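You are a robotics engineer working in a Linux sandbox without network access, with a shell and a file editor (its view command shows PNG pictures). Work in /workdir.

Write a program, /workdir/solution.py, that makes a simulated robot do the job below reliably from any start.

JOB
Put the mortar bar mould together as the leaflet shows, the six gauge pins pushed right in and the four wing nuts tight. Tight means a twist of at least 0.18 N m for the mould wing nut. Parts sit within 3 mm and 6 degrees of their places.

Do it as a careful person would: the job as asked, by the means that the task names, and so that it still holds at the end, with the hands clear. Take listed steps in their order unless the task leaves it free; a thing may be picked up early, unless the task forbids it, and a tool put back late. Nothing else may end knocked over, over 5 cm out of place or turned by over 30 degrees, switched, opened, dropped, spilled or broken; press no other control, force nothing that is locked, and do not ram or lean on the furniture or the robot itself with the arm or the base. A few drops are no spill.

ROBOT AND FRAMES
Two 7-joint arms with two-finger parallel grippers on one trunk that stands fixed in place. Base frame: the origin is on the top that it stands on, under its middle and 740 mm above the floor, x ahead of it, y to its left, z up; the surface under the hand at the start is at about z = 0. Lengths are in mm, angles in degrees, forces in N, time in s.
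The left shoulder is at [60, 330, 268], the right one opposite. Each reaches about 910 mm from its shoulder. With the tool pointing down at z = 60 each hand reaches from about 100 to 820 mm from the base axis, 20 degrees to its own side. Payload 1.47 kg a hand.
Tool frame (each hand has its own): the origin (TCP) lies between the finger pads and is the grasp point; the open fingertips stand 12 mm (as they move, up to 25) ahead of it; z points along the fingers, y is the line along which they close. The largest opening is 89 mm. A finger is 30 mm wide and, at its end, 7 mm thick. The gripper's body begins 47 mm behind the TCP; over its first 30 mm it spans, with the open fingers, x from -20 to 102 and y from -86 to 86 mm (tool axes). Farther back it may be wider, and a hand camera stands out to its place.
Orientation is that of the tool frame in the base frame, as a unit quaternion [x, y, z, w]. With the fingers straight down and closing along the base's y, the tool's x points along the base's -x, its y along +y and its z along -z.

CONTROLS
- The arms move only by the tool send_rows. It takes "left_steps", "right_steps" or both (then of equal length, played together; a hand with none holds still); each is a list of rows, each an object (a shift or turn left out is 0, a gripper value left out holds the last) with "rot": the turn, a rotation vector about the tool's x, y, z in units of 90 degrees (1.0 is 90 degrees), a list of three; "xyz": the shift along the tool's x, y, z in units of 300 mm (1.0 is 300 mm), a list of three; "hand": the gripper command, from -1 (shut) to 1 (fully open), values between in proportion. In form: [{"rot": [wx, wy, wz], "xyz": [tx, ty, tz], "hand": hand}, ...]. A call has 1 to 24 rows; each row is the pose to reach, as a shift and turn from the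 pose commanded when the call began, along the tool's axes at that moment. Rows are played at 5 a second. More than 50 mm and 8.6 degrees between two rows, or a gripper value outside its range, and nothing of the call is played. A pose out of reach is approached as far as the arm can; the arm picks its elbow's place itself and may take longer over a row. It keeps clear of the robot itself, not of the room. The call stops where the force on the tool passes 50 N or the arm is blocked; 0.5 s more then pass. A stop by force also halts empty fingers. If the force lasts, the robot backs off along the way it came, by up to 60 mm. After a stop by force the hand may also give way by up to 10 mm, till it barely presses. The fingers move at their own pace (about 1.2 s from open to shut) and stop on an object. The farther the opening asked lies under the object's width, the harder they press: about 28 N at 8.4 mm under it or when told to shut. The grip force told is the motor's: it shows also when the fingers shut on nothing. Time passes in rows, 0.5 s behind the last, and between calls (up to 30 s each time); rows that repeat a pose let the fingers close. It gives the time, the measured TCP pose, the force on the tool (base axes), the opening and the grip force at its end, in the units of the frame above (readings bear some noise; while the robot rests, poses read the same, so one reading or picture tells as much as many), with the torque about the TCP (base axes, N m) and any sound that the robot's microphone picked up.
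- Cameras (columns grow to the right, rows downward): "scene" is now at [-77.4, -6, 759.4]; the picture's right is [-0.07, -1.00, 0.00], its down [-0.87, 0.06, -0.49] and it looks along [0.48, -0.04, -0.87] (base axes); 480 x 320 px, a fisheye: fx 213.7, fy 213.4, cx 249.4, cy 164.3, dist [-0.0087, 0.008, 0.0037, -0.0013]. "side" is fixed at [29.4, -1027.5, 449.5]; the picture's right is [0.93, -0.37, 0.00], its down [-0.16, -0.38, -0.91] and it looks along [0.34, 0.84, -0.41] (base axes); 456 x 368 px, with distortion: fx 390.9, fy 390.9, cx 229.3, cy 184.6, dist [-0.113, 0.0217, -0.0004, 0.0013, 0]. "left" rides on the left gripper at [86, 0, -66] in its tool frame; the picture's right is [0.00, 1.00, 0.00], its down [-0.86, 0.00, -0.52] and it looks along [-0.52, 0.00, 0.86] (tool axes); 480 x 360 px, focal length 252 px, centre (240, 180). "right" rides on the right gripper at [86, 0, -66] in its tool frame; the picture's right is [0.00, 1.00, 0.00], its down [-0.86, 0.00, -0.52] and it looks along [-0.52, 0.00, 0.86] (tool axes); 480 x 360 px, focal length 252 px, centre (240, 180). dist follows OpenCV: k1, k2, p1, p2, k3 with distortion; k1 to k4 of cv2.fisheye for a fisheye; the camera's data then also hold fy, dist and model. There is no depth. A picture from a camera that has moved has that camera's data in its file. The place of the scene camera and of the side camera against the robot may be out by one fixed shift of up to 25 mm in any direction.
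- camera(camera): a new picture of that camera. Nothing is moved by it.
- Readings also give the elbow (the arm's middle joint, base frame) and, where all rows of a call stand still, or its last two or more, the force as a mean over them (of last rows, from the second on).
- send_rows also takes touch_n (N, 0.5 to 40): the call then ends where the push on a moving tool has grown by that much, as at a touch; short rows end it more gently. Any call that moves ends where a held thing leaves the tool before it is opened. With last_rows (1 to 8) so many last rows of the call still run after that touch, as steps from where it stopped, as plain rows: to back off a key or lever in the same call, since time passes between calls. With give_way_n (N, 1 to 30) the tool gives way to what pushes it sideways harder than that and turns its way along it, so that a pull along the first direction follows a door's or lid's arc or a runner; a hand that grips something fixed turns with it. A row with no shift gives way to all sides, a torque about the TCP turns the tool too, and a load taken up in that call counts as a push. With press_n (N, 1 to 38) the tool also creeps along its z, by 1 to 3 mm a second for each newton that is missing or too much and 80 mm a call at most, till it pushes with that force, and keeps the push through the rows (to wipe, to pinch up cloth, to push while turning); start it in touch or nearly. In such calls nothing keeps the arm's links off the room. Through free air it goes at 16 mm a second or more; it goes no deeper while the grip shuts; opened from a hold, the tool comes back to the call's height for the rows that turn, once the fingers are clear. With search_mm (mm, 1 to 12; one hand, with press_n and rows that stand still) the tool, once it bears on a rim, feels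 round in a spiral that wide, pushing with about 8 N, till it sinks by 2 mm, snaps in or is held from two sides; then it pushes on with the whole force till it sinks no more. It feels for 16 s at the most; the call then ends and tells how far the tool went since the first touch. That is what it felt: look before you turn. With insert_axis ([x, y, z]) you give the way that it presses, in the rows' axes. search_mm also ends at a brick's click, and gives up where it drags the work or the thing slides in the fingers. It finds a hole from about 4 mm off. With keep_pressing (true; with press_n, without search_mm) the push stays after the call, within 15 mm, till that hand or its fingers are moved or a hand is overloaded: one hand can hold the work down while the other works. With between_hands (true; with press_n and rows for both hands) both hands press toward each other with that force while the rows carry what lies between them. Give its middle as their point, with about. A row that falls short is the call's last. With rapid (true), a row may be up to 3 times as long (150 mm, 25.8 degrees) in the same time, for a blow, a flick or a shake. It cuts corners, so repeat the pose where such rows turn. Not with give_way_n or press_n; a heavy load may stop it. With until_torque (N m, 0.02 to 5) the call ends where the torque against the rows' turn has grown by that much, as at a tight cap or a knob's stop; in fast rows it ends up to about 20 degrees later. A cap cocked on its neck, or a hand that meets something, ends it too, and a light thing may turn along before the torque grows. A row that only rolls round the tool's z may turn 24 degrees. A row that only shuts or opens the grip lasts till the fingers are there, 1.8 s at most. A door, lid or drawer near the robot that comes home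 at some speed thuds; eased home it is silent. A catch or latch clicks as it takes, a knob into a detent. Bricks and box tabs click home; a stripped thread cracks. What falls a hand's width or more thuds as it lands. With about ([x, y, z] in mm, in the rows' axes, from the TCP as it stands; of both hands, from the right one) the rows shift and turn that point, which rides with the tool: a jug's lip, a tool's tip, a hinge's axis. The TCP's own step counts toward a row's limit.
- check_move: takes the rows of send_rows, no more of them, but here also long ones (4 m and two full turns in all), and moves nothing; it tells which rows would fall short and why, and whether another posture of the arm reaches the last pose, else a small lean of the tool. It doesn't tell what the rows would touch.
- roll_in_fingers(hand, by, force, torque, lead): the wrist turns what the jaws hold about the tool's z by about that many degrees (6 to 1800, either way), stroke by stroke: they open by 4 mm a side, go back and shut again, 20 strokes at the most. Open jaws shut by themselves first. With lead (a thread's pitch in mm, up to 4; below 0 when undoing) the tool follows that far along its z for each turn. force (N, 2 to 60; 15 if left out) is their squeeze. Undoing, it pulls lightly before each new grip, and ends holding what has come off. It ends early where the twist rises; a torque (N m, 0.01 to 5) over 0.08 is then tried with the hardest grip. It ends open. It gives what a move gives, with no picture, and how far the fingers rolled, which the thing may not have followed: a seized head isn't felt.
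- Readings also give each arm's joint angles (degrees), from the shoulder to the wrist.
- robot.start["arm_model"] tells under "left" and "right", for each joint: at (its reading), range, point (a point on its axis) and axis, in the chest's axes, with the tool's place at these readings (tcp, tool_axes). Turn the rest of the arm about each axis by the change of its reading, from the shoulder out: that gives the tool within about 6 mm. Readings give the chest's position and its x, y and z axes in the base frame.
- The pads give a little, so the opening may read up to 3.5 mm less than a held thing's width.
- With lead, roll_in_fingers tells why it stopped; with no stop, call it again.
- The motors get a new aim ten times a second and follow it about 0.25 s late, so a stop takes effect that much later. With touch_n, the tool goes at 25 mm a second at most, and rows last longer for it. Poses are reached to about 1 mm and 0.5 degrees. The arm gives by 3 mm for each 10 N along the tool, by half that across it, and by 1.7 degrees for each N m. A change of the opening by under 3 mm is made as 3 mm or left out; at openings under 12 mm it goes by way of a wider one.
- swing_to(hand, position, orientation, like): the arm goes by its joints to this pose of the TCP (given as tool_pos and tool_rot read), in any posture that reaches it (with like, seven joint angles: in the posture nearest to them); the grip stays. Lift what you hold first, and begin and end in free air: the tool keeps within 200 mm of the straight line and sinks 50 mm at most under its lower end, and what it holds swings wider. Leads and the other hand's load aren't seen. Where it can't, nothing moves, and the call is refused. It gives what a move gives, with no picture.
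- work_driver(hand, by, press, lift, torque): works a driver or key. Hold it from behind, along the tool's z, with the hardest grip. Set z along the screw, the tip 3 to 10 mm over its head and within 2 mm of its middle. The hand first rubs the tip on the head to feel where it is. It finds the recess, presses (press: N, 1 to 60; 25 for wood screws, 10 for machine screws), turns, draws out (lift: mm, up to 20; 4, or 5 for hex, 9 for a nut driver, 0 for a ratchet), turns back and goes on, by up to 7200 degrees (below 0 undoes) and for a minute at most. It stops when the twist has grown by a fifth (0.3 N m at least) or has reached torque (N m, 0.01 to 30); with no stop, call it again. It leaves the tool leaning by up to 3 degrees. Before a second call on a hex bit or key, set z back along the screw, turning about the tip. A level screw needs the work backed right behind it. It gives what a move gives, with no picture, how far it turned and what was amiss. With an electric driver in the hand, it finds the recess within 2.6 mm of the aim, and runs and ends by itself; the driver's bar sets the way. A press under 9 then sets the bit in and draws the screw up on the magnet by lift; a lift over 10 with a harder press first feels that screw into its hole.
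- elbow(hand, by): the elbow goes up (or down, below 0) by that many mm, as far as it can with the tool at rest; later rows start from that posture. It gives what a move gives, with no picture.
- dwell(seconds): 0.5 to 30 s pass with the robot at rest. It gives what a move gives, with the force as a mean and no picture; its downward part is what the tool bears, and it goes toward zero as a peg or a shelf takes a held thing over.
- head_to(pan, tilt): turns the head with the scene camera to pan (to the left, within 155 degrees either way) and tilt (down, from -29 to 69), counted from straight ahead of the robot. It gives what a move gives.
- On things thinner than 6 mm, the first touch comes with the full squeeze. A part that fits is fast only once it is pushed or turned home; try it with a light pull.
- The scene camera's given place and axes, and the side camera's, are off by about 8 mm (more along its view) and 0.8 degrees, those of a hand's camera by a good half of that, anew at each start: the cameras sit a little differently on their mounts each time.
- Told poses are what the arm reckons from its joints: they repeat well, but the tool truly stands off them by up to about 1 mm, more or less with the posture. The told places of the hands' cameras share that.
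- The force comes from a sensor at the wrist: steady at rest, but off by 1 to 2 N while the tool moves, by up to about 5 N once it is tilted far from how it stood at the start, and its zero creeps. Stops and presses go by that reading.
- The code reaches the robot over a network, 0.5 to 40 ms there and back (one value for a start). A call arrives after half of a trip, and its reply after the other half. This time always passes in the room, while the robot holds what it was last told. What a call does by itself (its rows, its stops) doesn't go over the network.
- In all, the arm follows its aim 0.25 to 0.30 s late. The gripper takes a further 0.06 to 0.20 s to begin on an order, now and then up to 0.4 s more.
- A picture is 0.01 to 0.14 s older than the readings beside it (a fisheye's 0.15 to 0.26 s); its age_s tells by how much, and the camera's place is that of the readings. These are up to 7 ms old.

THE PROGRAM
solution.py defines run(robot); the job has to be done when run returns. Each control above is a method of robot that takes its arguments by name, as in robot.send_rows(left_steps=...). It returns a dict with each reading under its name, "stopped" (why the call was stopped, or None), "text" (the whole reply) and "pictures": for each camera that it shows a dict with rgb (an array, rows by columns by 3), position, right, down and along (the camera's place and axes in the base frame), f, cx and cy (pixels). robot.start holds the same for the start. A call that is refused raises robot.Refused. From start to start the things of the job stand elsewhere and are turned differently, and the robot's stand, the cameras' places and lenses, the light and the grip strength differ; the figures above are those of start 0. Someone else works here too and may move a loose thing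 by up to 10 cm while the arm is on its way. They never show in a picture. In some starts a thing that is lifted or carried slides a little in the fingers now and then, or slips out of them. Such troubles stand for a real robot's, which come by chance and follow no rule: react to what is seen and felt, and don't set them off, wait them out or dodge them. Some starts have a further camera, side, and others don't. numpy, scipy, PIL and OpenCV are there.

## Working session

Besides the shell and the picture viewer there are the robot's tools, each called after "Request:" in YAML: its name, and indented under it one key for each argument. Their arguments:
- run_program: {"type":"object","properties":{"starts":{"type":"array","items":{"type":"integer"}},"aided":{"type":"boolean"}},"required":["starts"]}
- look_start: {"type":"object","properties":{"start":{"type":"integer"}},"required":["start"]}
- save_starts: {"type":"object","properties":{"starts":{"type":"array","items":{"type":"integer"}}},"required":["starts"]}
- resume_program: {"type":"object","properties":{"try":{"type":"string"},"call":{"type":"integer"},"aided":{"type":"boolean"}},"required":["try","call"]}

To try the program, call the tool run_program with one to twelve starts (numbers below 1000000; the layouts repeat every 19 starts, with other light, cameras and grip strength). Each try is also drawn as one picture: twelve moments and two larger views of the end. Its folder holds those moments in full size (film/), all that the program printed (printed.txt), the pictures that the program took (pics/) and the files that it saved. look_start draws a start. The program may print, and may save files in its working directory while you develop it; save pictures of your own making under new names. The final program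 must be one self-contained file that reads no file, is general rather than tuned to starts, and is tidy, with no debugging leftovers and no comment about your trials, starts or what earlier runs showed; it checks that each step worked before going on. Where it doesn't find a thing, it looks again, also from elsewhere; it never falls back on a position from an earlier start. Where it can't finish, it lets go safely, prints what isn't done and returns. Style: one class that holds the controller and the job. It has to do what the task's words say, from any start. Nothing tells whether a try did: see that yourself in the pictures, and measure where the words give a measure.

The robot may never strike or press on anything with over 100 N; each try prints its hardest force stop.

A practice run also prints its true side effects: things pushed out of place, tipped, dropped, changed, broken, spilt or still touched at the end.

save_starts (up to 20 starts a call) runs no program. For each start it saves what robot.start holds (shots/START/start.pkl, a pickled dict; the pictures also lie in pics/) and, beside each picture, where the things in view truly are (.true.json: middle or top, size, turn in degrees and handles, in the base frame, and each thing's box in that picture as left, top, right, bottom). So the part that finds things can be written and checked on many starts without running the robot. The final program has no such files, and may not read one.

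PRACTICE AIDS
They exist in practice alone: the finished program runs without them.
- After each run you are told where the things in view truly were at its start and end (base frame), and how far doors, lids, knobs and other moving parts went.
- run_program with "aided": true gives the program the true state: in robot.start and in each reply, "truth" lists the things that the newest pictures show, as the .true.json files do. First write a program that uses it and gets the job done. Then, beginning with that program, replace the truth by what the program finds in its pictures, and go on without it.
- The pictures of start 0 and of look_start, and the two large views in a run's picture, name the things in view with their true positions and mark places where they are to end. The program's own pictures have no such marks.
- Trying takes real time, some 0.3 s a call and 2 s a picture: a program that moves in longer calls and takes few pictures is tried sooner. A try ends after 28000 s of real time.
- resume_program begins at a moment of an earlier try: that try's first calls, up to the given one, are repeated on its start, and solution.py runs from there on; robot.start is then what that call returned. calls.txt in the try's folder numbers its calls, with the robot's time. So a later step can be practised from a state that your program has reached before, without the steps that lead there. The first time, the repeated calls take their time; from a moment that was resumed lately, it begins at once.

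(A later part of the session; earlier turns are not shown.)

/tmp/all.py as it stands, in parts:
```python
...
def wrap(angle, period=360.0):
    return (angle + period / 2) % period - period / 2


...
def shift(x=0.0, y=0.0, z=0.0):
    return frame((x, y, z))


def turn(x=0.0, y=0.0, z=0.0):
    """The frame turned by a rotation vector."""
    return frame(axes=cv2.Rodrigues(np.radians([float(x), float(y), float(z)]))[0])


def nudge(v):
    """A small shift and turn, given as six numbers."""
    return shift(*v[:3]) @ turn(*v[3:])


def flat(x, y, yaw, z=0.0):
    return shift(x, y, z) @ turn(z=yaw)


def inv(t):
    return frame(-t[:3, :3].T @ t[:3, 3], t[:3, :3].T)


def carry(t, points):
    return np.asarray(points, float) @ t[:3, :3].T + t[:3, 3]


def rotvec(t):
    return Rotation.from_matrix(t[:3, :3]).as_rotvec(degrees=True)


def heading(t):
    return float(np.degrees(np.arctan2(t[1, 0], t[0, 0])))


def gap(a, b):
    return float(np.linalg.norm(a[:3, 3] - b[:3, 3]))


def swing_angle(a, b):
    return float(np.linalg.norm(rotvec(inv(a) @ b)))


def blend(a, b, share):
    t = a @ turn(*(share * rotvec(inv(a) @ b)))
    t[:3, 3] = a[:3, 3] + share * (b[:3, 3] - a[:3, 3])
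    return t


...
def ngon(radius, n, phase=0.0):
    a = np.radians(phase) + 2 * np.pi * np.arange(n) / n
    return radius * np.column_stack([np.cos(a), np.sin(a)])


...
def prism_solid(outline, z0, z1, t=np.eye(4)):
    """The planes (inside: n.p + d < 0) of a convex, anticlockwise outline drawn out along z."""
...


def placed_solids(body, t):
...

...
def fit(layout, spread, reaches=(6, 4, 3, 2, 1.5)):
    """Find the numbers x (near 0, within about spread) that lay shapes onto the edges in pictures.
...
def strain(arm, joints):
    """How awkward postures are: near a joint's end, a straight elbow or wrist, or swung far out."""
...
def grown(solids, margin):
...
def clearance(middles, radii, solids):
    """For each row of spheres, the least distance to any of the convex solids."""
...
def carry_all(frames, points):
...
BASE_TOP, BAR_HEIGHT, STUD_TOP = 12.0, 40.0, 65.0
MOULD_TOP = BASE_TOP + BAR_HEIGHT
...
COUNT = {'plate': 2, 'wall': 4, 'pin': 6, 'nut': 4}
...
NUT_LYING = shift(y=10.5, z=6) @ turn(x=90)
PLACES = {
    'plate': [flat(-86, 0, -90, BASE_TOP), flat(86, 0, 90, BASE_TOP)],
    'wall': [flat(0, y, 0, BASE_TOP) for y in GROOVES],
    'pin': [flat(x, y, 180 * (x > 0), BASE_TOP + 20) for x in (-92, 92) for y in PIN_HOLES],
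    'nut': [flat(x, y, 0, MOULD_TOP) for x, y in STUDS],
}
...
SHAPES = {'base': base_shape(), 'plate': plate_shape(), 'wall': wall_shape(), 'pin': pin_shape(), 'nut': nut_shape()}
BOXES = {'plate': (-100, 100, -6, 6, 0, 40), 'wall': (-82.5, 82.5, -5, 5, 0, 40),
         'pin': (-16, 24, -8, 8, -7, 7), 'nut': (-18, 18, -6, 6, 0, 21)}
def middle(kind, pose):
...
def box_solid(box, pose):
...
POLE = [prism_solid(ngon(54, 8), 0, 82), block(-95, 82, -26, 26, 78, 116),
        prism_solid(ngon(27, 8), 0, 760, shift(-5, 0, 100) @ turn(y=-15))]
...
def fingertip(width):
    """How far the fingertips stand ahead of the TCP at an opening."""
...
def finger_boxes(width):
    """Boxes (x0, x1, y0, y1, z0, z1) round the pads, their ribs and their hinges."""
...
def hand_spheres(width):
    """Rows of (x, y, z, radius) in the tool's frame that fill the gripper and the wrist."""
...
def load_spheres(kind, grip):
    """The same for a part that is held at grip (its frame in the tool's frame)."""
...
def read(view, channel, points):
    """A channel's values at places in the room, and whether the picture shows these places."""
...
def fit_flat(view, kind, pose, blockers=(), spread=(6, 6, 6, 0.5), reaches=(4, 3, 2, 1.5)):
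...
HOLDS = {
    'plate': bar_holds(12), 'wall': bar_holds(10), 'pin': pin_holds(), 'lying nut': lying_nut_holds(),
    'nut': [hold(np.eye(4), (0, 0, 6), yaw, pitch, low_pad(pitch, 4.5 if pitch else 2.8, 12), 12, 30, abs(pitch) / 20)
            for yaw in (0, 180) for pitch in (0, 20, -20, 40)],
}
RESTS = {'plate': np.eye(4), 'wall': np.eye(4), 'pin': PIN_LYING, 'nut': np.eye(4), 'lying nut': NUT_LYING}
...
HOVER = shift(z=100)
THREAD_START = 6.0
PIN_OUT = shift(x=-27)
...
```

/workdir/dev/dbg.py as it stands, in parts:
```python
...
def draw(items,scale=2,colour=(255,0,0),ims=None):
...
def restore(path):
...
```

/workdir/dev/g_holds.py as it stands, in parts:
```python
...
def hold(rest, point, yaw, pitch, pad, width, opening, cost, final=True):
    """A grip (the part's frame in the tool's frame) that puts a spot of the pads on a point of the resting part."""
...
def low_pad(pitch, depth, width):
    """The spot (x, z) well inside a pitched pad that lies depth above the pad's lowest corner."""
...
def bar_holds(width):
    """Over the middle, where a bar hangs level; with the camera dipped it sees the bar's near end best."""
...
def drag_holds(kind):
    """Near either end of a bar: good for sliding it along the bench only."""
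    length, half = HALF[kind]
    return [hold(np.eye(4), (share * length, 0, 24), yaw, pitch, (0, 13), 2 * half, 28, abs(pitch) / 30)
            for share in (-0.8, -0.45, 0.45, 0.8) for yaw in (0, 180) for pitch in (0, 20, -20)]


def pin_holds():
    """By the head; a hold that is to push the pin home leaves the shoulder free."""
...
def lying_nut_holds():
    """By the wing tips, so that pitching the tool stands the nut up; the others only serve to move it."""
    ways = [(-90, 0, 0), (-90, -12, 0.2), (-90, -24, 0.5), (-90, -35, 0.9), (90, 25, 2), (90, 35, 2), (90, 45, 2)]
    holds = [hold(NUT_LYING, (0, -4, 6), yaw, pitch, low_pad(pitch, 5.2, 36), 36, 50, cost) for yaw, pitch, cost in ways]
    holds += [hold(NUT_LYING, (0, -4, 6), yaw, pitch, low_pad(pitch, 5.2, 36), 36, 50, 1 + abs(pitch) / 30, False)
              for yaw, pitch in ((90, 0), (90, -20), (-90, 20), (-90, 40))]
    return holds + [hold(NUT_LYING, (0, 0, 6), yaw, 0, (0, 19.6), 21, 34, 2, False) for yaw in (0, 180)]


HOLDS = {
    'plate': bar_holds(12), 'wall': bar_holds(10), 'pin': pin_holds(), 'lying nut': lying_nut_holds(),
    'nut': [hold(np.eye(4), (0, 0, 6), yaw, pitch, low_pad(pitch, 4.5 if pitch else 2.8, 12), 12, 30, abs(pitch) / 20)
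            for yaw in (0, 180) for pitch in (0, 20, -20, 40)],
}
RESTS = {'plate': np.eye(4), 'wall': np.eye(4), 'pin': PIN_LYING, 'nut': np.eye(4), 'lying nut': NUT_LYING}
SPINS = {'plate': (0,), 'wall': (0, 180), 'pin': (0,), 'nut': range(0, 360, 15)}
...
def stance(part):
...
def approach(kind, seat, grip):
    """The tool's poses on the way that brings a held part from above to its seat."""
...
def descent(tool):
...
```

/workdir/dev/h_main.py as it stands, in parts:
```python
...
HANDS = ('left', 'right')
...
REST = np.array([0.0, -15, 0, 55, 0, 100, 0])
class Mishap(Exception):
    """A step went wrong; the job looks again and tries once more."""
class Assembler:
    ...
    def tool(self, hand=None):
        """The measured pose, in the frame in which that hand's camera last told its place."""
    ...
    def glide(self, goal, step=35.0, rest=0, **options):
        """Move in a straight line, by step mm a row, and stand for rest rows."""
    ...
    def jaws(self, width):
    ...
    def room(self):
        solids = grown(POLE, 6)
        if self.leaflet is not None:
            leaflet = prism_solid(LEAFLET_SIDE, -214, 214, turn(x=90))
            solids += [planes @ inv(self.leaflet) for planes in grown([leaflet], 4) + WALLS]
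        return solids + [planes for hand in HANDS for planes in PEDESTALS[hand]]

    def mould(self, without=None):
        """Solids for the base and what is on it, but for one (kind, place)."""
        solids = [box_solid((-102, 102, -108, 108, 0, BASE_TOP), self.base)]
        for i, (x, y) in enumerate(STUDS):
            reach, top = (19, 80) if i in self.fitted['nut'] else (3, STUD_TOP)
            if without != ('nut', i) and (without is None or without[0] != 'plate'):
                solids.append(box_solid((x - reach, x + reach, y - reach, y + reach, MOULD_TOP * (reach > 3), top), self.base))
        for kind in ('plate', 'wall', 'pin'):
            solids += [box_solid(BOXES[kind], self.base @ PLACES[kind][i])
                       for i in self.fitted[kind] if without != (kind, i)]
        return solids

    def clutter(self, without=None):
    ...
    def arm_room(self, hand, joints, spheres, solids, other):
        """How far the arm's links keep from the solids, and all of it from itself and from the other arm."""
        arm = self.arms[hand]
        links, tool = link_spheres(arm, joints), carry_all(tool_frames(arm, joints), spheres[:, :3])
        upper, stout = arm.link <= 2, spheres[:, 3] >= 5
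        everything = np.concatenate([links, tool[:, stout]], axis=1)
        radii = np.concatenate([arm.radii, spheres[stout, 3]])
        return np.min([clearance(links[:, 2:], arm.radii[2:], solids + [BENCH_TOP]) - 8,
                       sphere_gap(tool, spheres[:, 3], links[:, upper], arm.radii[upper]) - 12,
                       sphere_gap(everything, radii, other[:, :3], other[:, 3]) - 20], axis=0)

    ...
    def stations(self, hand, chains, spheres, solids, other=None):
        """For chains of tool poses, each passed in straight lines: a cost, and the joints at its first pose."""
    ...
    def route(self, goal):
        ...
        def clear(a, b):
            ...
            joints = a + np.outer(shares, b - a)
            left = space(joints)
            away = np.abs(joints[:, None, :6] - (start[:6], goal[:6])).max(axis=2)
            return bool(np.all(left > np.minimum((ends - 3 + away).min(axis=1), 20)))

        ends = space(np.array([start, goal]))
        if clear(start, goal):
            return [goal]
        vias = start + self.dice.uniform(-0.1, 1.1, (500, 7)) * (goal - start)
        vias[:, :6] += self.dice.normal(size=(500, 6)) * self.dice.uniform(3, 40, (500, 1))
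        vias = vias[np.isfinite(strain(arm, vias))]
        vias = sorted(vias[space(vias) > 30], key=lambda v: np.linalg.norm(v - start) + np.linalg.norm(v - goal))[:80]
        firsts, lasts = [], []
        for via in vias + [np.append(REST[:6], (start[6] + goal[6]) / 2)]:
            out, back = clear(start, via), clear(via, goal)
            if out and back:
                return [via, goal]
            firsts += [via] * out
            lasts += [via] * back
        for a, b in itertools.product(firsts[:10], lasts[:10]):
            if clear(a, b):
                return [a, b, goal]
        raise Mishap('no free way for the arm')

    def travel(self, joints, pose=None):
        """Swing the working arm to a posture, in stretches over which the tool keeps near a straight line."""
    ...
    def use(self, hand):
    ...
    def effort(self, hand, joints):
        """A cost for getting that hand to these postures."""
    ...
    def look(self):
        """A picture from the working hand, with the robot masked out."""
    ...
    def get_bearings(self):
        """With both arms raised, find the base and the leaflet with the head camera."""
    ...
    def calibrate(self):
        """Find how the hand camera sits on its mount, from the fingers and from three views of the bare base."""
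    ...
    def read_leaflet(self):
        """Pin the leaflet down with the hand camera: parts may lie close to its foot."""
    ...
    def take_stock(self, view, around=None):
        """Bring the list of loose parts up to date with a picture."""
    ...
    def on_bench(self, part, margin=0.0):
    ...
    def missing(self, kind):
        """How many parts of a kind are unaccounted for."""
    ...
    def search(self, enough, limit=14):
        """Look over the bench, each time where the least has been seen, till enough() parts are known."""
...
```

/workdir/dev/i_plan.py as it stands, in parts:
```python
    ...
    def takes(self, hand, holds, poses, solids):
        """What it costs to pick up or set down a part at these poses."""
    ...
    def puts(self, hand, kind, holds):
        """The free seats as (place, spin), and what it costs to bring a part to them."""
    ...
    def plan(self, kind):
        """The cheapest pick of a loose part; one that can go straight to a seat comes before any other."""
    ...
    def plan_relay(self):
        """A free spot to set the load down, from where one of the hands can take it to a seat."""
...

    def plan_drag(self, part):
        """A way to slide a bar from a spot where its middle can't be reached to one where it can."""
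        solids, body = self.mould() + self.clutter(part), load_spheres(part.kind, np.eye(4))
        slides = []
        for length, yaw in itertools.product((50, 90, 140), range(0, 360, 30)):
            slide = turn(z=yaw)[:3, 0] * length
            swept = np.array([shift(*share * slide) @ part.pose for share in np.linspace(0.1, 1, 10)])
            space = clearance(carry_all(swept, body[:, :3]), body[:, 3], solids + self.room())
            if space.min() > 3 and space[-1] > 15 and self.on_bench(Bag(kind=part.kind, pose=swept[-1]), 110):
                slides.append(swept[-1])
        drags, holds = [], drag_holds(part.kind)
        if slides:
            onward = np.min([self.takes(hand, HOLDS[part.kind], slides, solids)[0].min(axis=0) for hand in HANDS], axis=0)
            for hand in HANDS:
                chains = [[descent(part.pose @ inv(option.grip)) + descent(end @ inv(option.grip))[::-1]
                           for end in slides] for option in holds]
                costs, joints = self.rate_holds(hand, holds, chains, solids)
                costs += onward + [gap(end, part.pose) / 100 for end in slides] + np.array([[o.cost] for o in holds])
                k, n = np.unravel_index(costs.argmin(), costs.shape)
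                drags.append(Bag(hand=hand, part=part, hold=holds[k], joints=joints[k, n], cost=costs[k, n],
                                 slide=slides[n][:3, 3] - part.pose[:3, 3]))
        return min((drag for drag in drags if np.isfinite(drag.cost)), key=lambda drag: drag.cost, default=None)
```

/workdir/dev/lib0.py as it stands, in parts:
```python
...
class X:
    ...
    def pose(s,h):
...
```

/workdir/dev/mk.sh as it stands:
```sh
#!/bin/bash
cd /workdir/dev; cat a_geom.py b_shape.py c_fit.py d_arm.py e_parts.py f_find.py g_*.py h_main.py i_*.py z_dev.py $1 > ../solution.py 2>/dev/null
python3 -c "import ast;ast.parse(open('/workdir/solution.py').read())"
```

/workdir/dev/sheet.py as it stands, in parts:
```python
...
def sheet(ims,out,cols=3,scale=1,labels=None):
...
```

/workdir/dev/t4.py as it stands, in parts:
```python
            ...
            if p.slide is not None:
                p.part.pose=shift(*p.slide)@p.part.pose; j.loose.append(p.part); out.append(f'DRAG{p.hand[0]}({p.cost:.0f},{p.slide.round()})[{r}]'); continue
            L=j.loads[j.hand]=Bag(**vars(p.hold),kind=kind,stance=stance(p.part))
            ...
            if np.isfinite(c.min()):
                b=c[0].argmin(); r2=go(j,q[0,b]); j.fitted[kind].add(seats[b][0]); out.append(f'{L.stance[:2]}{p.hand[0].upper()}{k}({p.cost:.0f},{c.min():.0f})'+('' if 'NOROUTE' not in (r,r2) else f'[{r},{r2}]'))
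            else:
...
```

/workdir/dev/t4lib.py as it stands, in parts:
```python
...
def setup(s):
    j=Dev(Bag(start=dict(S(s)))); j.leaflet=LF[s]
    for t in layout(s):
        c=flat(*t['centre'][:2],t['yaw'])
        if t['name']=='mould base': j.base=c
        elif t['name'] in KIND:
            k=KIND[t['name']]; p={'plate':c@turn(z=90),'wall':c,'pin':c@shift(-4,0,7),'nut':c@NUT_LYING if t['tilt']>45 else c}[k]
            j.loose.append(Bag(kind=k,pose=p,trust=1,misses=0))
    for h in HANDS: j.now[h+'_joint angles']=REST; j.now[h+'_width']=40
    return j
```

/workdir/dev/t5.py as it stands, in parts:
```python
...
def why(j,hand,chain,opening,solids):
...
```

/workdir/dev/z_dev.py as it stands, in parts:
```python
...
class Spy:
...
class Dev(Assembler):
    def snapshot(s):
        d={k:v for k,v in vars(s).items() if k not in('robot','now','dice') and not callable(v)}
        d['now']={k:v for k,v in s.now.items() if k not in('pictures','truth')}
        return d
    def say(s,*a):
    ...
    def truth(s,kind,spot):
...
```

```bash
cd /workdir/dev; sed -i 's/j.leaflet=LF\[s\]$/j.leaflet=LF[s]@shift(x=10)/' t4lib.py; cat > t6.py <<'E'
from t5 import *
for s,xy in ((1,(93,41)),(9,(100,-16))):
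    j=setup(s); p=min(j.loose,key=lambda p:np.linalg.norm(p.pose[:2,3]-xy)); j.loose=[q for q in j.loose if q.kind in('pin','nut') or q is p]
    print(s,carry(inv(j.leaflet),p.pose[:3,3]))
    solids, body = j.mould() + j.clutter(p), load_spheres(p.kind, np.eye(4))
    for L in (50,90):
      o=[]
      for yaw in range(0,360,30):
        swept=np.array([shift(*sh*L*turn(z=yaw)[:3,0])@p.pose for sh in np.linspace(.1,1,10)]); sp=clearance(carry_all(swept,body[:,:3]),body[:,3],solids+j.room()); o.append((yaw,round(float(sp.min())),round(float(sp[-1])),j.on_bench(Bag(kind='wall',pose=swept[-1]),110)))
      print(o)
for s,xy in ((1,(324,176)),(7,(526,-117)),(16,(403,62)),(16,(588,-88)),(10,(600,436))):
    j=setup(s); p=min(j.loose,key=lambda p:np.linalg.norm(p.pose[:2,3]-xy)); j.loose=[p]; j.fitted.update(plate={0,1},wall={0,1,2,3},pin=set(range(6)),nut={0,1,2,3})
    print(s,stance(p),carry(inv(j.leaflet),middle(p.kind,p.pose))[:2].round(),carry(inv(j.base),middle(p.kind,p.pose))[:2].round(),round(heading(inv(j.leaflet)@p.pose)))
    for k,h in enumerate(HOLDS[stance(p)]):
        if k in (0,4,7,11,12) or p.kind=='pin' and k<3: print('  ',k,why(j,'left',descent(p.pose@inv(h.grip)),h.opening,j.mould())[:130])
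E
python3 t6.py | cut -c1-320
```

```text
1 [-191.8   363.64    0.  ]
[(0, -7, -7, True), (30, -6, -6, True), (60, 4, 4, True), (90, 23, 25, True), (120, 13, 13, True), (150, -5, -5, True), (180, -16, -16, True), (210, -12, -12, True), (240, 3, 3, True), (270, 25, 27, True), (300, 12, 12, True), (330, -3, -3, True)]
[(0, -7, 1, True), (30, -10, -2, True), (60, -10, -5, True), (90, 22, 25, True), (120, 8, 8, True), (150, -35, -35, True), (180, -45, -45, True), (210, -45, -45, True), (240, -20, -20, True), (270, 21, 22, True), (300, 2, 2, True), (330, -10, -10, True)]
9 [-216.53 -359.25    0.  ]
[(0, 33, 42, True), (30, 33, 33, True), (60, 33, 33, True), (90, 24, 24, True), (120, 3, 3, True), (150, -9, -9, True), (180, -9, -9, True), (210, 2, 2, True), (240, 24, 24, True), (270, 33, 33, True), (300, 32, 32, True), (330, 23, 23, True)]
[(0, 33, 49, True), (30, 33, 65, True), (60, 33, 33, True), (90, 13, 13, True), (120, -24, -24, True), (150, -45, -45, True), (180, -45, -45, True), (210, -25, -25, True), (240, 16, 16, True), (270, 33, 33, True), (300, 8, 8, True), (330, 4, 4, True)]
1 lying nut [-48. 131.] [141. 129.] 90
   0 stuff/pole/leaf/ped/hover/floor [  9. 168. -16. 170.  33.   2.] strain [2.  2.1 2.4 2.9 2.1 2.4 2.9] room [ -7.   3.  17.  47. -16
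   4 stuff/pole/leaf/ped/hover/floor [ 18. 168.  -8. 158.  42.   3.] strain [1.5 1.4 1.6 2.1 1.9 2.9 5.6] room [-15.  -3.  12.  37. -26
   7 stuff/pole/leaf/ped/hover/floor [ -1. 168.  20. 170.  69.   2.] strain [2.  2.1 2.4 2.9 2.1 2.4 2.9] room [ -7.   3.  17.  47. -17
   11 stuff/pole/leaf/ped/hover/floor [ -5. 134.  15. 138.  65.   1.] strain [2.1 2.4 3.4 5.7 2.  2.4 2.8] room [ -6.   4.  17.  46. -15
   12 stuff/pole/leaf/ped/hover/floor [ -5. 176.  15. 179.  65.   1.] strain [1.9 2.  2.4 2.8 2.  2.4 2.8] room [ -6.   4.  17.  46. -15
7 nut [-63. -95.] [-144.  113.] -91
   0 stuff/pole/leaf/ped/hover/floor [-16. 380.  31. 393.  80.   3.] strain [0.  0.1 0.6 1.4 0.1 0.6 1.4] room [62. 59. 47. 23. 59. 47.
   4 stuff/pole/leaf/ped/hover/floor [-16. 380.  31. 395.  80.   3.] strain [0.  0.1 0.9 2.7 0.1 0.6 1.4] room [62. 59. 47. 23. 59. 47.
   7 stuff/pole/leaf/ped/hover/floor [ -1. 378.  27. 337.  77.   2.] strain [inf inf inf inf inf inf inf] room [6. 8. 9. 9. 5. 5. 6.] q
16 nut [-20. 144.] [ 137. -134.] -78
   0 stuff/pole/leaf/ped/hover/floor [ -2. 260.  -7. 288.  42.   3.] strain [0.3 0.3 0.6 1.4 0.3 0.6 1.4] room [ 60.  50.  28. -59.  71
   4 stuff/pole/leaf/ped/hover/floor [ -2. 222.  -7. 250.  42.   3.] strain [inf 2.  0.8 1.4 inf 3.  1.4] room [ 60.  50.  28. -59.  71
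   7 stuff/pole/leaf/ped/hover/floor [-18. 282. -15. 310.  34.   2.] strain [inf 2.4 1.  1.4 inf 2.4 1.6] room [ 28.  13. -25. -66.  42
16 lying nut [-17. -88.] [ -90. -181.] -121
   0 stuff/pole/leaf/ped/hover/floor [ -6. 385. -12. 399.  38.   2.] strain [0.  0.1 0.6 1.4 0.1 0.6 1.6] room [ 56.  45.   7. -54.  52
   4 stuff/pole/leaf/ped/hover/floor [-12. 345. -11. 358.  39.   3.] strain [0.  0.1 0.6 1.4 0.2 0.6 1.4] room [ 65.  62.  34. -36.  62
   7 stuff/pole/leaf/ped/hover/floor [ 10. 428. -26. 443.  24.   2.] strain [0.  0.1 0.6 1.4 0.1 0.6 1.4] room [ 56.  45.   7. -54.  53
   11 stuff/pole/leaf/ped/hover/floor [ 14. 432. -12. 447.  36.   1.] strain [0.  0.1 0.6 1.4 0.1 0.6 1.4] room [ 55.  43.   6. -54.  52
   12 stuff/pole/leaf/ped/hover/floor [ 14. 432. -12. 447.  36.   1.] strain [0.  0.8 2.9 inf 0.1 0.6 1.4] room [ 55.  43.   6. -54.  52
10 pin [  7. 248.] [331. 141.] -156
   0 stuff/pole/leaf/ped/hover/floor [185. 472. -16. 435.  16.   2.] strain [0.  0.1 0.6 1.4 0.1 0.6 1.4] room [78. 75. 65. 37. 75. 65.
   1 stuff/pole/leaf/ped/hover/floor [185. 472. -13. 435.  20.   1.] strain [0.  0.1 0.6 1.4 0.1 0.6 1.4] room [78. 75. 65. 37. 75. 65.
   2 stuff/pole/leaf/ped/hover/floor [142. 431. -16. 390.  16.   2.] strain [2.8 0.7 0.6 1.4 inf 2.7 1.8] room [78. 75. 65. 37. 75. 65.
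   4 stuff/pole/leaf/ped/hover/floor [144. 427. -15. 388.  18.   2.] strain [1.8 1.2 0.6 1.4 1.7 0.9 1.4] room [83. 81. 72. 43. 81. 71.
   7 stuff/pole/leaf/ped/hover/floor [126. 416. -14. 374.  20.   2.] strain [2.8 1.2 0.6 1.4 inf 1.7 1.4] room [83. 81. 72. 43. 81. 71.
   11 stuff/pole/leaf/ped/hover/floor [199. 486. -19. 450. -19.   2.] strain [inf inf inf inf inf inf inf] room [12. 11. 12. 11. 12. 11.
   12 stuff/pole/leaf/ped/hover/floor [176. 463. -19. 425.  16.   1.] strain [0.  0.1 0.6 1.4 0.1 0.6 1.4] room [79. 77. 67. 38. 77. 67.
```

```bash
cd /workdir/dev; cat > t6.py <<'E'
from t5 import *
for s,xy,d in ((1,(93,41),(0,90,0)),(9,(100,-16),(50,0,0))):
    j=setup(s); p=min(j.loose,key=lambda p:np.linalg.norm(p.pose[:2,3]-xy)); j.loose=[q for q in j.loose if q.kind in('pin','nut') or q is p]
    solids=j.mould()+j.clutter(p); end=shift(*d)@p.pose
    for h in HANDS:
        print(s,h,'onward',j.takes(h,HOLDS['wall'],[end],solids)[0][:,0].round(1))
        print('  start',j.takes(h,drag_holds('wall'),[p.pose],solids)[0][:,0].round(1))
        print('  end',j.takes(h,drag_holds('wall'),[end],solids)[0][:,0].round(1))
    for k in (0,2,3,5,18,20,21,23): print('  ',k,why(j,'right' if s==1 else 'left',descent(p.pose@inv(drag_holds('wall')[k].grip)),28,solids)[:150])
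E
python3 t6.py | cut -c1-200
```

```text
1 left onward [inf inf inf inf inf inf inf inf inf inf inf inf inf inf inf inf inf inf inf inf]
  start [inf inf inf inf inf inf inf inf inf inf inf inf inf inf inf inf inf inf inf inf inf inf inf inf]
  end [inf inf inf inf inf inf inf inf inf inf inf inf inf inf inf inf inf inf inf inf inf inf inf inf]
1 right onward [inf inf inf inf inf inf inf inf inf inf inf inf inf inf inf inf inf inf inf inf]
  start [inf inf inf inf inf inf inf inf inf inf inf inf inf inf inf inf inf inf 0.5 inf inf inf inf inf]
  end [inf inf inf inf inf inf 1.3 inf inf 3.2 inf inf inf inf inf inf inf inf inf inf inf inf inf inf]
   0 stuff/pole/leaf/ped/hover/floor [ 49. -27. 176. 179.  -9.  12.] strain [1.3 1.4 1.8 2.2 1.4 1.8 2.2] room [87. 82. 75. 60. 92. 94. 92.] q [ 82.  -6.  
   2 stuff/pole/leaf/ped/hover/floor [ 38. -43. 139. 157.  -9.   8.] strain [0.  0.1 0.6 1.4 0.1 0.6 2.1] room [52. 55. 60. 72. 48. 43. 27.] q [ 85.   7.  
   3 stuff/pole/leaf/ped/hover/floor [ 49. -27. 209. 141.  -9.  12.] strain [3.4 2.7 2.3 2.2 4.4 inf inf] room [87. 82. 75. 60. 92. 94. 92.] q [ 82.  -6.  
   5 stuff/pole/leaf/ped/hover/floor [ 53.  -9. 209. 122.  -8.   8.] strain [3.8 3.9 4.2 4.7 4.1 4.7 inf] room [79. 79. 61. 52. 79. 78. 77.] q [  57.   -1.
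   18 stuff/pole/leaf/ped/hover/floor [ 31.  15. 118.  66.  52.  12.] strain [0.2 0.3 0.6 1.4 0.3 0.6 2. ] room [ 46.  46.  46.  46.  42.  29. -34.] q [ 87.
   20 stuff/pole/leaf/ped/hover/floor [ 31.  50. 104.  40.  44.   8.] strain [0.  0.1 0.6 1.4 0.1 0.6 1.4] room [-43. -43. -43. -43. -43. -43. -75.] q [ 88.
   21 stuff/pole/leaf/ped/hover/floor [ 31. -12. 118.  95.  52.  12.] strain [3.2 inf inf 1.6 1.7 0.8 2. ] room [ 46.  46.  46.  46.  42.  29. -33.] q [ 87.
   23 stuff/pole/leaf/ped/hover/floor [ 30.  -9. 125. 129.  30.   8.] strain [inf inf inf inf inf 3.5 3.3] room [  7.  40.  67.  73.  -4. -10. -13.] q [ 94.
9 left onward [2.2 1.6 1.2 0.5 inf 2.1 inf inf inf inf inf 0.9 1.1 0.4 inf inf 0.6 0.5 1.2 1.2]
  start [inf inf inf inf inf inf inf inf inf inf inf inf inf inf inf inf inf inf inf inf inf inf inf inf]
  end [1.  inf inf 0.6 inf inf inf 1.3 inf inf inf 0.4 0.4 1.4 2.3 0.4 2.3 0.2 0.7 1.  2.8 0.7 2.8 0. ]
9 right onward [1.8 1.3 inf inf inf inf inf inf inf inf inf inf inf inf inf inf 2.7 2.7 1.5 1.5]
  start [inf inf inf inf inf inf inf inf inf inf inf inf inf inf inf inf inf inf inf inf inf inf inf inf]
  end [inf inf inf inf inf inf inf 3.3 2.3 inf inf 3.3 1.9 inf 0.  inf inf inf 0.7 inf 0.  inf 2.2 inf]
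   0 stuff/pole/leaf/ped/hover/floor [ 40.  -2. 133. 117.  28.  12.] strain [1.7 3.  inf 3.1 1.  0.7 2.4] room [39. 46. 57. 72. 32. 23. -9.] q [ 87.  10.  
   2 stuff/pole/leaf/ped/hover/floor [ 47. -19. 135. 153.  22.   8.] strain [inf inf inf inf inf 3.6 3.8] room [14. 20. 39. 43. 11.  8.  5.] q [ 94.   7.  
   3 stuff/pole/leaf/ped/hover/floor [ 40. -11. 133.  74.  28.  12.] strain [0.3 0.4 0.7 1.4 0.4 0.7 2.4] room [39. 46. 57. 72. 32. 23. -9.] q [ 87.  10.  
   5 stuff/pole/leaf/ped/hover/floor [ 34.  23. 119.  55.  26.   8.] strain [0.  0.1 0.6 1.4 0.1 0.6 1.7] room [-15. -15. -15. -15. -15. -15. -65.] q [ 90.
   18 stuff/pole/leaf/ped/hover/floor [133. -12. 227. 133.   6.  12.] strain [2.2 1.9 2.1 2.2 3.  4.9 inf] room [91. 84. 82. 68. 93. 92. 88.] q [ 79. -10.  
   20 stuff/pole/leaf/ped/hover/floor [168.   5. 227. 115.   5.   8.] strain [inf inf 4.5 3.3 inf inf inf] room [35. 37. 38. 37. 32. 27. 68.] q [ 88. -12.  
   21 stuff/pole/leaf/ped/hover/floor [ 89. -12. 198. 168.   6.  12.] strain [1.8 1.9 2.1 2.2 1.9 2.1 2.2] room [91. 84. 82. 68. 93. 92. 88.] q [ 79. -10.  
   23 stuff/pole/leaf/ped/hover/floor [ 68. -27. 162. 181.   5.   8.] strain [0.  0.1 0.6 1.4 0.1 0.6 1.8] room [67. 68. 71. 77. 66. 63. 56.] q [ 83.   3.  
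```

```bash
cd /workdir/dev; python3 - <<'E'
s=open('g_holds.py').read()
s=s.replace('''    return [hold(np.eye(4), (share * length, 0, 24), yaw, pitch, (0, 13), 2 * half, 28, abs(pitch) / 30)
            for share in (-0.8, -0.45, 0.45, 0.8) for yaw in (0, 180) for pitch in (0, 20, -20)]
''','''    return [hold(np.eye(4), (share * length, 0, 30), yaw, pitch, (0, 13), 2 * half, 28, abs(pitch) / 30)
            for share in (-0.92, -0.6, 0.6, 0.92) for yaw in (0, 180) for pitch in (0, 12, -12, 25)]
''')
s=s.replace('''HOLDS = {
    'plate': bar_holds(12), 'wall': bar_holds(10), 'pin': pin_holds(), 'lying nut': lying_nut_holds(),
    'nut': [hold(np.eye(4), (0, 0, 6), yaw, pitch, low_pad(pitch, 4.5 if pitch else 2.8, 12), 12, 30, abs(pitch) / 20)
            for yaw in (0, 180) for pitch in (0, 20, -20, 40)],
}
''','''def nut_holds():
    """By the hub, or else by the wing tips."""
    holds = [hold(np.eye(4), (0, 0, 6), yaw, pitch, low_pad(pitch, 4.5 if pitch else 2.8, 12), 12, 30, abs(pitch) / 20)
             for yaw in (0, 180) for pitch in (0, 20, -20, 40)]
    return holds + [hold(np.eye(4), (0, 0, 14.5), yaw, pitch, low_pad(pitch, 10, 36), 36, 50, 1.5 + pitch / 20)
                    for yaw in (90, -90) for pitch in (0, 20)]


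HOLDS = {'plate': bar_holds(12), 'wall': bar_holds(10), 'pin': pin_holds(), 'nut': nut_holds(),
         'lying nut': lying_nut_holds()}
''')
s=s.replace("for yaw, pitch in ((90, 0), (90, -20), (-90, 20), (-90, 40))]","for yaw, pitch in ((90, 0), (90, 12), (90, -20), (-90, 12), (-90, 25), (-90, 40))]")
s=s.replace("return holds + [hold(NUT_LYING, (0, 0, 6), yaw, 0, (0, 19.6), 21, 34, 2, False) for yaw in (0, 180)]",
"""return holds + [hold(NUT_LYING, (0, 0, 6), yaw, pitch, low_pad(pitch, 5.2, 21), 21, 34, 2 + pitch / 10, False)
                    for yaw in (0, 180) for pitch in (0, 8)]""")
open('g_holds.py','w').write(s)
s=open('i_plan.py').read()
a=s.index('    def plan_drag')
s=s[:a]+'''    def plan_drag(self, part):
        """A way to slide a bar from a spot where its middle can't be reached to one where it can."""
        solids, body = self.mould() + self.clutter(part), load_spheres(part.kind, np.eye(4))
        ends = []
        for x, y, yaw in self.dice.normal(size=(600, 3)) * (50, 50, 20):
            end = part.pose @ flat(x, y, yaw)
            swept = np.array([blend(part.pose, end, share) for share in np.linspace(0.1, 1, 10)])
            space = clearance(carry_all(swept, body[:, :3]), body[:, 3], solids + self.room())
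            if space.min() > 4 and space[-1] > 12 and self.on_bench(Bag(kind=part.kind, pose=end), 110):
                ends.append(end)
        if not ends:
            return None
        onward = np.min([self.takes(hand, HOLDS[part.kind], ends, solids)[0].min(axis=0) for hand in HANDS], axis=0)
        onward += [gap(end, part.pose) / 60 + swing_angle(end, part.pose) / 30 for end in ends]
        drags = []
        for hand, option in itertools.product(HANDS, drag_holds(part.kind)):
            if not np.isfinite(self.takes(hand, [option], [part.pose], solids)[0][0, 0]):
                continue
            chains = [descent(part.pose @ inv(option.grip)) + [blend(part.pose, end, 0.5) @ inv(option.grip)]
                      + descent(end @ inv(option.grip))[::-1] for end in ends]
            costs, joints = self.stations(hand, chains, hand_spheres(option.opening), solids)
            n = (costs + onward).argmin()
            drags.append(Bag(hand=hand, part=part, hold=option, joints=joints[n], slide=inv(part.pose) @ ends[n],
                             cost=costs[n] + onward[n] + option.cost))
        return min((drag for drag in drags if np.isfinite(drag.cost)), key=lambda drag: drag.cost, default=None)
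'''
open('i_plan.py','w').write(s)
s=open('h_main.py').read()
s=s.replace("grown(POLE, 6)","grown(POLE, 4)").replace("other[:, :3], other[:, 3]) - 20]","other[:, :3], other[:, 3]) - 10]")
s=s.replace("reach, top = (19, 80) if i in self.fitted['nut'] else (3, STUD_TOP)","reach, top = (18, 74 if i in self.tight else 80) if i in self.fitted['nut'] else (3, STUD_TOP)")
s=s.replace('''        vias = start + self.dice.uniform(-0.1, 1.1, (500, 7)) * (goal - start)
        vias[:, :6] += self.dice.normal(size=(500, 6)) * self.dice.uniform(3, 40, (500, 1))
        vias = vias[np.isfinite(strain(arm, vias))]
        vias = sorted(vias[space(vias) > 30], key=lambda v: np.linalg.norm(v - start) + np.linalg.norm(v - goal))[:80]
        firsts, lasts = [], []
        for via in vias + [np.append(REST[:6], (start[6] + goal[6]) / 2)]:
            out, back = clear(start, via), clear(via, goal)
            if out and back:
                return [via, goal]
            firsts += [via] * out
            lasts += [via] * back
        for a, b in itertools.product(firsts[:10], lasts[:10]):
            if clear(a, b):
                return [a, b, goal]
        raise Mishap('no free way for the arm')
''','''        trees = [[[start]], [[goal]]]
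        for attempt in range(8):
            vias = start + self.dice.uniform(-0.1, 1.1, (400, 7)) * (goal - start)
            vias[::4], vias[1::4] = start, goal
            vias[:, :6] += self.dice.normal(size=(400, 6)) * self.dice.uniform(3, 30 + 5 * attempt, (400, 1))
            vias = vias[np.isfinite(strain(arm, vias))]
            vias = sorted(vias[space(vias) > 25], key=lambda v: np.linalg.norm(v - start) + np.linalg.norm(v - goal))
            for via in vias[::1 + attempt % 3][:60]:
                ways = []
                for tree in trees:
                    near = sorted(tree[1:], key=lambda way: np.linalg.norm(way[-1] - via))
                    ways.append(next((way for way in tree[:1] + near[:2] if clear(way[-1], via)), None))
                    if ways[-1] is not None:
                        tree.append(ways[-1] + [via])
                if ways[0] is not None and ways[1] is not None:
                    return ways[0][1:] + [via] + ways[1][::-1]
        raise Mishap('no free way for the arm')
''')
open('h_main.py','w').write(s)
s=open('t4.py').read()
s=s.replace("p.part.pose=shift(*p.slide)@p.part.pose;","p.part.pose=p.part.pose@p.slide;").replace("{p.slide.round()}","{p.slide[:2,3].round()},{heading(p.slide):.0f}").replace("if 'NOROUTE' not in (r,r2) else","if r in(1,2,3) and r2 in(1,2,3) else")
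open('t4.py','w').write(s)
E
(OMP_NUM_THREADS=1 timeout 550 python3 t4.py 1 7 9 > /tmp/a.txt 2>&1 &  sleep 1; OMP_NUM_THREADS=1 timeout 550 python3 t4.py 12 15 16 5 > /tmp/b.txt 2>&1; wait); cat /tmp/a.txt /tmp/b.txt | sed -E 's/ (pl|wa|pi|nu|ly)[LR][0-9]+\([0-9],[0-9]\)( |$)/ . /g; s/ (pl|wa|pi|nu|ly)[LR][0-9]+\([0-9],[0-9]\)( |$)/ . /g'
```

```text
1 53s . . . . . DRAGr(2,[ 10. -18.],-3)[1] . . . . . . RELAY-piL15(23,1) . . . . RELAY-lyR8(22,2) . 
7 36s . . . . . . . . . . . . . . . . 
9 66s . . . . . DRAGr(2,[ 10. -60.],1)[3] . . . . . . NOPICK pin [] . . . RELAY-lyL0(21,2) . 
12 21s . . . . . . . . . . NOPICK pin [] . . . . 
15 54s . . . . . DRAGr(2,[20. 49.],6)[1] . . . . . . . . . . . 
16 80s . . . . . DRAGr(1,[-29. -18.],5)[2] . . . . . . . . . NOPICK nut [array([403.,  62.]), array([588.04, -87.93])]
5 14s . . . . . . . . . . . NOPICK pin [] . . . . 
```

```bash
cd /workdir/dev; cat > i_see.py <<'E'

    # ------------------------------------------------------------ seeing the mould and the load

    def fit_mould(self, view, reaches):
        """Fit the base, and the end plates with their play on the studs."""
        solids = [(kind, self.seat(kind, i)) for kind in ('wall', 'pin') for i in self.fitted[kind]]
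        solids += [(part.kind, part.pose) for part in self.loose]
        solids += [(self.load.kind, view.tool @ self.load.grip)] if self.load else []
        others = [planes for kind, pose in solids for planes in placed_solids(SHAPES[kind], inv(view.camera) @ pose)]
        others += [prism_solid(ngon(19, 8), 0, 28, inv(view.camera) @ self.seat('nut', i)) for i in self.fitted['nut']]
        start = inv(view.camera) @ self.base

        def plates(x):
            return [place @ flat(*x[4 + 3 * i:7 + 3 * i]) for i, place in enumerate(PLACES['plate'])]

        def layout(x):
            base = start @ flat(*x[:4])
            items = [(view, SHAPES['plate'], base @ plates(x)[i], others, False) for i in self.fitted['plate']]
            upright = [planes for _, body, local, _, _ in items for planes in placed_solids(body, local)]
            return items + [(view, SHAPES['base'], base, others + upright, False)]

        result = fit(layout, (4, 4, 2, 0.5) + (0.15, 0.15, 0.1) * 2, reaches)
        result.base, result.plates = self.base @ flat(*result.x[:4]), plates(result.x)
        return result

    def sight_mould(self, view):
        """Bring the mould's place up to date; the job goes back to planning if it has been moved."""
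        result = self.fit_mould(view, (6, 4, 3, 2, 1.5))
        if result.score < 0.5:
            self.base_lost = True
            raise Mishap('the base is not where it was')
        self.base, self.plates = result.base, result.plates
        return result

    def sight_load(self, view):
        """Find how the load sits between the fingers, where it may have slid or swivelled."""
        load, pad = self.load, shift(z=fingertip(self.load.width) - 8)
        mount = inv(view.camera) @ view.tool
        fingers = [box_solid(box, mount) for box in finger_boxes(view.width)]

        def refine(grip):
            result = fit(lambda x: [(view, SHAPES[load.kind], mount @ pad @ nudge(x) @ inv(pad) @ grip, fingers, False)],
                         (2, 0.2, 0.5, 0.2, 1, 0.2), (6, 4, 3, 2, 1.5))
            result.grip = pad @ nudge(result.x) @ inv(pad) @ grip
            return result

        result = refine(load.grip)
        if result.score < 0.5:
            raise Mishap(f'the {load.kind} is not seen between the fingers')
        load.grip = result.grip
        return result
E
cat > i_work.py <<'E'

    # ------------------------------------------------------------ picking up and setting down

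    def move(self, goal, **options):
        stopped = self.glide(goal, **options)
        if stopped:
            raise Mishap(f'a move was cut short: {stopped}')

    def locate(self, part):
        """Look for a part where it was seen last; forget it if it is no longer there."""
        view = self.look()
        self.loose = [other for other in self.loose if other is not part]
        self.take_stock(view, part.spot)
        for other in self.loose:
            if stance(other) == stance(part) and np.linalg.norm(other.spot - part.spot) < 12:
                other.misses = part.misses + 1
                twins = [other.pose] + [other.pose @ turn(z=180)] * (part.kind in ('wall', 'nut'))
                other.pose = min(twins, key=lambda pose: swing_angle(pose, part.pose))
                if swing_angle(other.pose, part.pose) < 20:
                    return other
        raise Mishap(f'the {part.kind} is not where it was')

    def grasp(self, pick):
        """Go to a part, look closely and shut the fingers on it."""
        option = pick.hold
        self.use(pick.hand)
        self.jaws(option.opening + 20)
        self.travel(pick.joints, HOVER @ pick.part.pose @ inv(option.grip))
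        part = self.locate(pick.part)
        self.jaws(option.opening)
        self.move(shift(z=40) @ part.pose @ inv(option.grip), step=20, rest=1)
        seen = fit_flat(self.look(), part.kind, part.pose, self.mould() + self.clutter(part), (3, 3, 4, 0.3), (6, 4, 3, 2, 1.5))
        if seen.score < 0.4:
            raise Mishap(f'the {part.kind} is not clear to see')
        part.pose = shift(z=RESTS[stance(part)][2, 3] - seen.pose[2, 3]) @ seen.pose
        goal = part.pose @ inv(option.grip)
        self.move(shift(z=32) @ goal, step=10)
        self.move(goal, step=5, touch_n=6)
        width = self.jaws(0)
        if abs(width - option.width) > 2.5:
            self.jaws(option.opening)
            raise Mishap(f'the {part.kind} was not caught')
        return part

    def pick_up(self, pick):
        part = self.grasp(pick)
        self.loose = [other for other in self.loose if other is not part]
        self.loads[self.hand] = Bag(**vars(pick.hold), kind=part.kind, stance=stance(part), misses=part.misses)
        self.move(HOVER @ self.aim, step=15)
        self.sight_load(self.look())

    def drag(self, pick):
        part = self.grasp(pick)
        part.pose = part.pose @ pick.slide
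        part.spot = middle(part.kind, part.pose)
        self.glide(part.pose @ inv(pick.hold.grip), step=5, touch_n=15)
        self.jaws(pick.hold.opening)
        self.move(HOVER @ self.aim)

    def let_go(self):
        self.jaws(self.load.opening)
        self.loads[self.hand] = None

    def set_aside(self):
        """Set the load down on a free spot, to take it anew."""
        load, spot = self.load, self.plan_relay()
        self.travel(spot.joints, HOVER @ spot.pose @ inv(load.grip))
        self.sight_load(self.look())
        self.move(shift(z=6) @ spot.pose @ inv(load.grip), step=15)
        self.glide(shift(z=-0.3) @ spot.pose @ inv(load.grip), step=1, touch_n=4)
        self.let_go()
        self.loose.append(Bag(kind=load.kind, pose=spot.pose, spot=middle(load.kind, spot.pose), trust=0.8,
                              misses=load.misses - 1))
        self.move(HOVER @ self.aim)

    # ------------------------------------------------------------ fitting the parts

    def line_up(self, target, looks=3):
        """Steer the load to target(), by pictures that show it together with the mould."""
        self.move(target() @ inv(self.load.grip), step=15, rest=1)
        for _ in range(looks):
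            view = self.look()
            self.sight_load(view)
            self.sight_mould(view)
            miss = inv(target()) @ view.tool @ self.load.grip
            self.move(target() @ inv(self.load.grip), step=5, rest=1)
            if np.linalg.norm(miss[:3, 3]) < 0.5 and np.linalg.norm(rotvec(miss)) < 0.3:
                break

    def deliver(self):
        """Bring the load to the handiest free seat, or else to a spot from where it can go there."""
        load = self.load
        seats, costs, joints = self.puts(self.hand, load.kind, [load])
        costs = costs[0] + self.effort(self.hand, joints[0])
        if not np.isfinite(costs.min()):
            self.set_aside()
            return
        i, spin = seats[costs.argmin()]

        def seat():
            return self.seat(load.kind, i) @ turn(z=spin)

        self.travel(joints[0, costs.argmin()], approach(load.kind, seat(), load.grip)[0])
        view = self.look()
        self.sight_load(view)
        self.sight_mould(view)
        {'pin': self.push_pin, 'nut': self.start_nut}.get(load.kind, self.lower_bar)(seat)
        self.fitted[load.kind].add(i)

    def lower_bar(self, seat):
        entry = STUD_TOP - BASE_TOP if self.load.kind == 'plate' else BAR_HEIGHT
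        self.line_up(lambda: shift(z=entry + 4) @ seat())
        self.glide(shift(z=-8) @ self.aim, step=1, rest=2, touch_n=4)
        self.glide(shift(z=-2) @ seat() @ inv(self.load.grip), step=3, touch_n=10)
        self.let_go()
        self.move(HOVER @ self.aim, step=20)

    def push_pin(self, seat):
        self.move(shift(z=32) @ seat() @ PIN_OUT @ inv(self.load.grip), step=15)
        self.line_up(lambda: seat() @ PIN_OUT)
        self.glide(seat() @ shift(x=2) @ inv(self.load.grip), step=2, touch_n=8)
        self.let_go()
        self.move(shift(z=35) @ self.aim, step=15)
        self.move(shift(z=45) @ self.aim)

    def start_nut(self, seat):
        self.line_up(lambda: shift(z=STUD_TOP - MOULD_TOP + 3) @ seat())
        self.glide(shift(z=THREAD_START - 1) @ seat() @ inv(self.load.grip), step=1, rest=2, touch_n=3)
        self.let_go()
        self.move(HOVER @ self.aim, step=20)

    def install(self, kind):
        while len(self.fitted[kind]) < COUNT[kind]:
            pick = self.plan(kind)
            if pick.slide is not None:
                self.drag(pick)
            else:
                self.pick_up(pick)
                self.deliver()
E
python3 - <<'E'
s=open('z_dev.py').read()
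s+='''    def err(s,kind,pose):
        t=s.truth(kind,middle(kind,pose) if kind in BOXES else pose[:3,3])
        if t is None: return 'unseen'
        m=middle(kind,pose) if kind in BOXES else pose[:3,3]
        return f"err{np.round(m-t[0],1)} yaw{wrap(heading(pose)-t[1]-90*(kind=='plate'),180):.1f} tilt{t[2]}"
    def sight_load(s,view):
        g=s.load.grip
        try: r=super().sight_load(view)
        except Mishap as m: s.say(m); raise
        d=inv(g)@r.grip; print('   # load',s.load.kind,f'{r.score:.2f}',r.count,r.x.round(2),s.err(s.load.kind,view.tool@r.grip),file=s.robot.f,flush=True); return r
    def fit_mould(s,view,reaches):
        r=super().fit_mould(view,reaches); print('   # mould',f'{r.score:.2f}',r.count,r.x.round(2),s.err('base',r.base),file=s.robot.f,flush=True); return r
def resumed(robot,path):
    spy=Spy(robot); j=Dev.__new__(Dev); vars(j).update(pickle.load(open('/workdir/runs/'+path+'.pkl','rb'))['state']); j.robot=spy; spy.job=j; j.dice=np.random.default_rng(0); return j
'''
s=s.replace("if k not in('robot','now','dice') and not callable(v)}","if k not in('robot','now','dice') and not callable(v)}")
open('z_dev.py','w').write(s)
E
cat > r2.py <<'E'
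def run(robot):
    spy=Spy(robot); j=Dev(spy); spy.job=j
    j.get_bearings()
    for hand in HANDS[::-1]:
        j.use(hand); j.calibrate()
    j.read_leaflet(); j.say('leaflet',j.leaflet[:3,3],heading(j.leaflet))
    j.search(lambda: all(j.missing(k)<=0 for k in COUNT)); j.say('missing',{k:j.missing(k) for k in COUNT},spy.n)
    for k in COUNT: j.install(k); j.say('done',k)
E
./mk.sh r2.py
```

```text
(no output)
```

Request:
run_program:
  starts: [0]
  aided: true

```text
start 0: the program crashed; ended at 81 s after 55 calls; force stops 0; side effects: none; picture: runs/010_start0/film.png
truly, at the start (base frame, mm): mould base middle [313.0, -81.0, 33.0], turned 82.0 degrees; end plate middle [260.0, 227.0, 20.0], turned -12.0 degrees; gauge pin middle [326.0, 273.0, 7.0], turned -171.0 degrees; gauge pin middle [471.0, 72.0, 7.0], turned -44.0 degrees; gauge pin middle [408.0, 101.0, 7.0], turned -147.0 degrees; mould wall middle [123.0, 64.0, 20.0], turned 114.0 degrees; mould wall middle [579.0, 220.0, 20.0], turned 80.0 degrees; end plate middle [135.0, -508.0, 20.0], turned 166.0 degrees; gauge pin middle [295.0, -392.0, 7.0], turned 110.0 degrees; gauge pin middle [484.0, -285.0, 7.0], turned -114.0 degrees; gauge pin middle [476.0, -349.0, 7.0], turned 177.0 degrees; mould wall middle [325.0, -512.0, 20.0], turned 71.0 degrees; mould wall middle [258.0, -277.0, 20.0], turned -16.0 degrees; mould wing nut middle [478.0, -64.0, 6.0], turned -139.0 degrees; mould wing nut middle [421.0, 162.0, 11.0], turned -93.0 degrees; mould wing nut middle [489.0, -218.0, 6.0], turned 91.0 degrees
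truly, at the end (base frame, mm): mould base middle [313.0, -81.0, 33.0], turned 82.0 degrees; end plate middle [260.0, 227.0, 20.0], turned -12.0 degrees; gauge pin middle [326.0, 273.0, 7.0], turned -171.0 degrees; gauge pin middle [471.0, 72.0, 7.0], turned -44.0 degrees; gauge pin middle [408.0, 101.0, 7.0], turned -147.0 degrees; mould wall middle [123.0, 64.0, 20.0], turned 114.0 degrees; mould wall middle [579.0, 220.0, 20.0], turned 80.0 degrees; end plate middle [135.0, -508.0, 20.0], turned 166.0 degrees; gauge pin middle [295.0, -392.0, 7.0], turned 110.0 degrees; gauge pin middle [484.0, -285.0, 7.0], turned -114.0 degrees; gauge pin middle [476.0, -349.0, 7.0], turned 177.0 degrees; mould wall middle [325.0, -512.0, 20.0], turned 71.0 degrees; mould wall middle [258.0, -277.0, 20.0], turned -16.0 degrees; mould wing nut middle [478.0, -64.0, 6.0], turned -139.0 degrees; mould wing nut middle [421.0, 162.0, 11.0], turned -93.0 degrees; mould wing nut middle [489.0, -218.0, 6.0], turned 91.0 degrees
[35 t=47.4 real=49] leaflet [578.47 -95.32  -1.44] 0.03604394332926883
[49 t=71.6 real=74] missing {'plate': 0, 'wall': 0, 'pin': 0, 'nut': 0} 15
Traceback (most recent call last):
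  File "solution.py", line 1745, in run
    for k in COUNT: j.install(k); j.say('done',k)
                    ~~~~~~~~~^^^
  File "solution.py", line 1686, in install
    self.pick_up(pick)
    ~~~~~~~~~~~~^^^^^^
  File "solution.py", line 1594, in pick_up
    part = self.grasp(pick)
  File "solution.py", line 1577, in grasp
    part = self.locate(pick.part)
  File "solution.py", line 1569, in locate
    raise Mishap(f'the {part.kind} is not where it was')
<run_path>.Mishap: the plate is not where it was
```

```bash
cd /workdir/dev; cat > v.py <<'E'
"python3 v.py run n n n : pictures with model overlay"
from dbg import *
run=sys.argv[1]; ims=[]; scale=int(os.environ.get('Z',1))
for n in sys.argv[2:]:
    j,v,d=restore(f'/workdir/runs/{run}/v{int(n):03d}.pkl'); C=inv(v.camera)
    if os.environ.get('RAW'): ims.append(cv2.resize(v.rgb,None,fx=scale,fy=scale,interpolation=cv2.INTER_CUBIC)); continue
    try:
        if j.load: j.sight_load(v)
    except Mishap as m: print(m)
    r=j.fit_mould(v,(6,4,3,2,1.5)); print(n,d['where'],'mould',round(r.score,2),r.count)
    if r.score>.5: j.base,j.plates=r.base,r.plates
    I={}
    things=[(k,j.seat(k,i)) for k in('wall','pin') for i in j.fitted[k]]+[('plate',j.base@j.plates[i]) for i in j.fitted['plate']]
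    bl=[p for k,t in things for p in placed_solids(SHAPES[k],C@t)]
    draw([(v,SHAPES['base'],C@j.base,bl,False)]+[(v,SHAPES[k],C@t,[],False) for k,t in things if k=='plate'],scale,(255,0,0),I)
    draw([(v,SHAPES[p.kind],C@p.pose,[],False) for p in j.loose],scale,(0,0,255),I)
    if j.load: draw([(v,SHAPES[j.load.kind],C@v.tool@j.load.grip,[],False)],scale,(255,255,0),I)
    ims+=list(I.values())
sheet(ims,'/workdir/pics/s.png',min(len(ims),3 if scale==1 else 2),1)
E
python3 v.py 010_start0 16
```

```text
16 ['pick_up', 'grasp', 'locate'] mould 0.75 267
```

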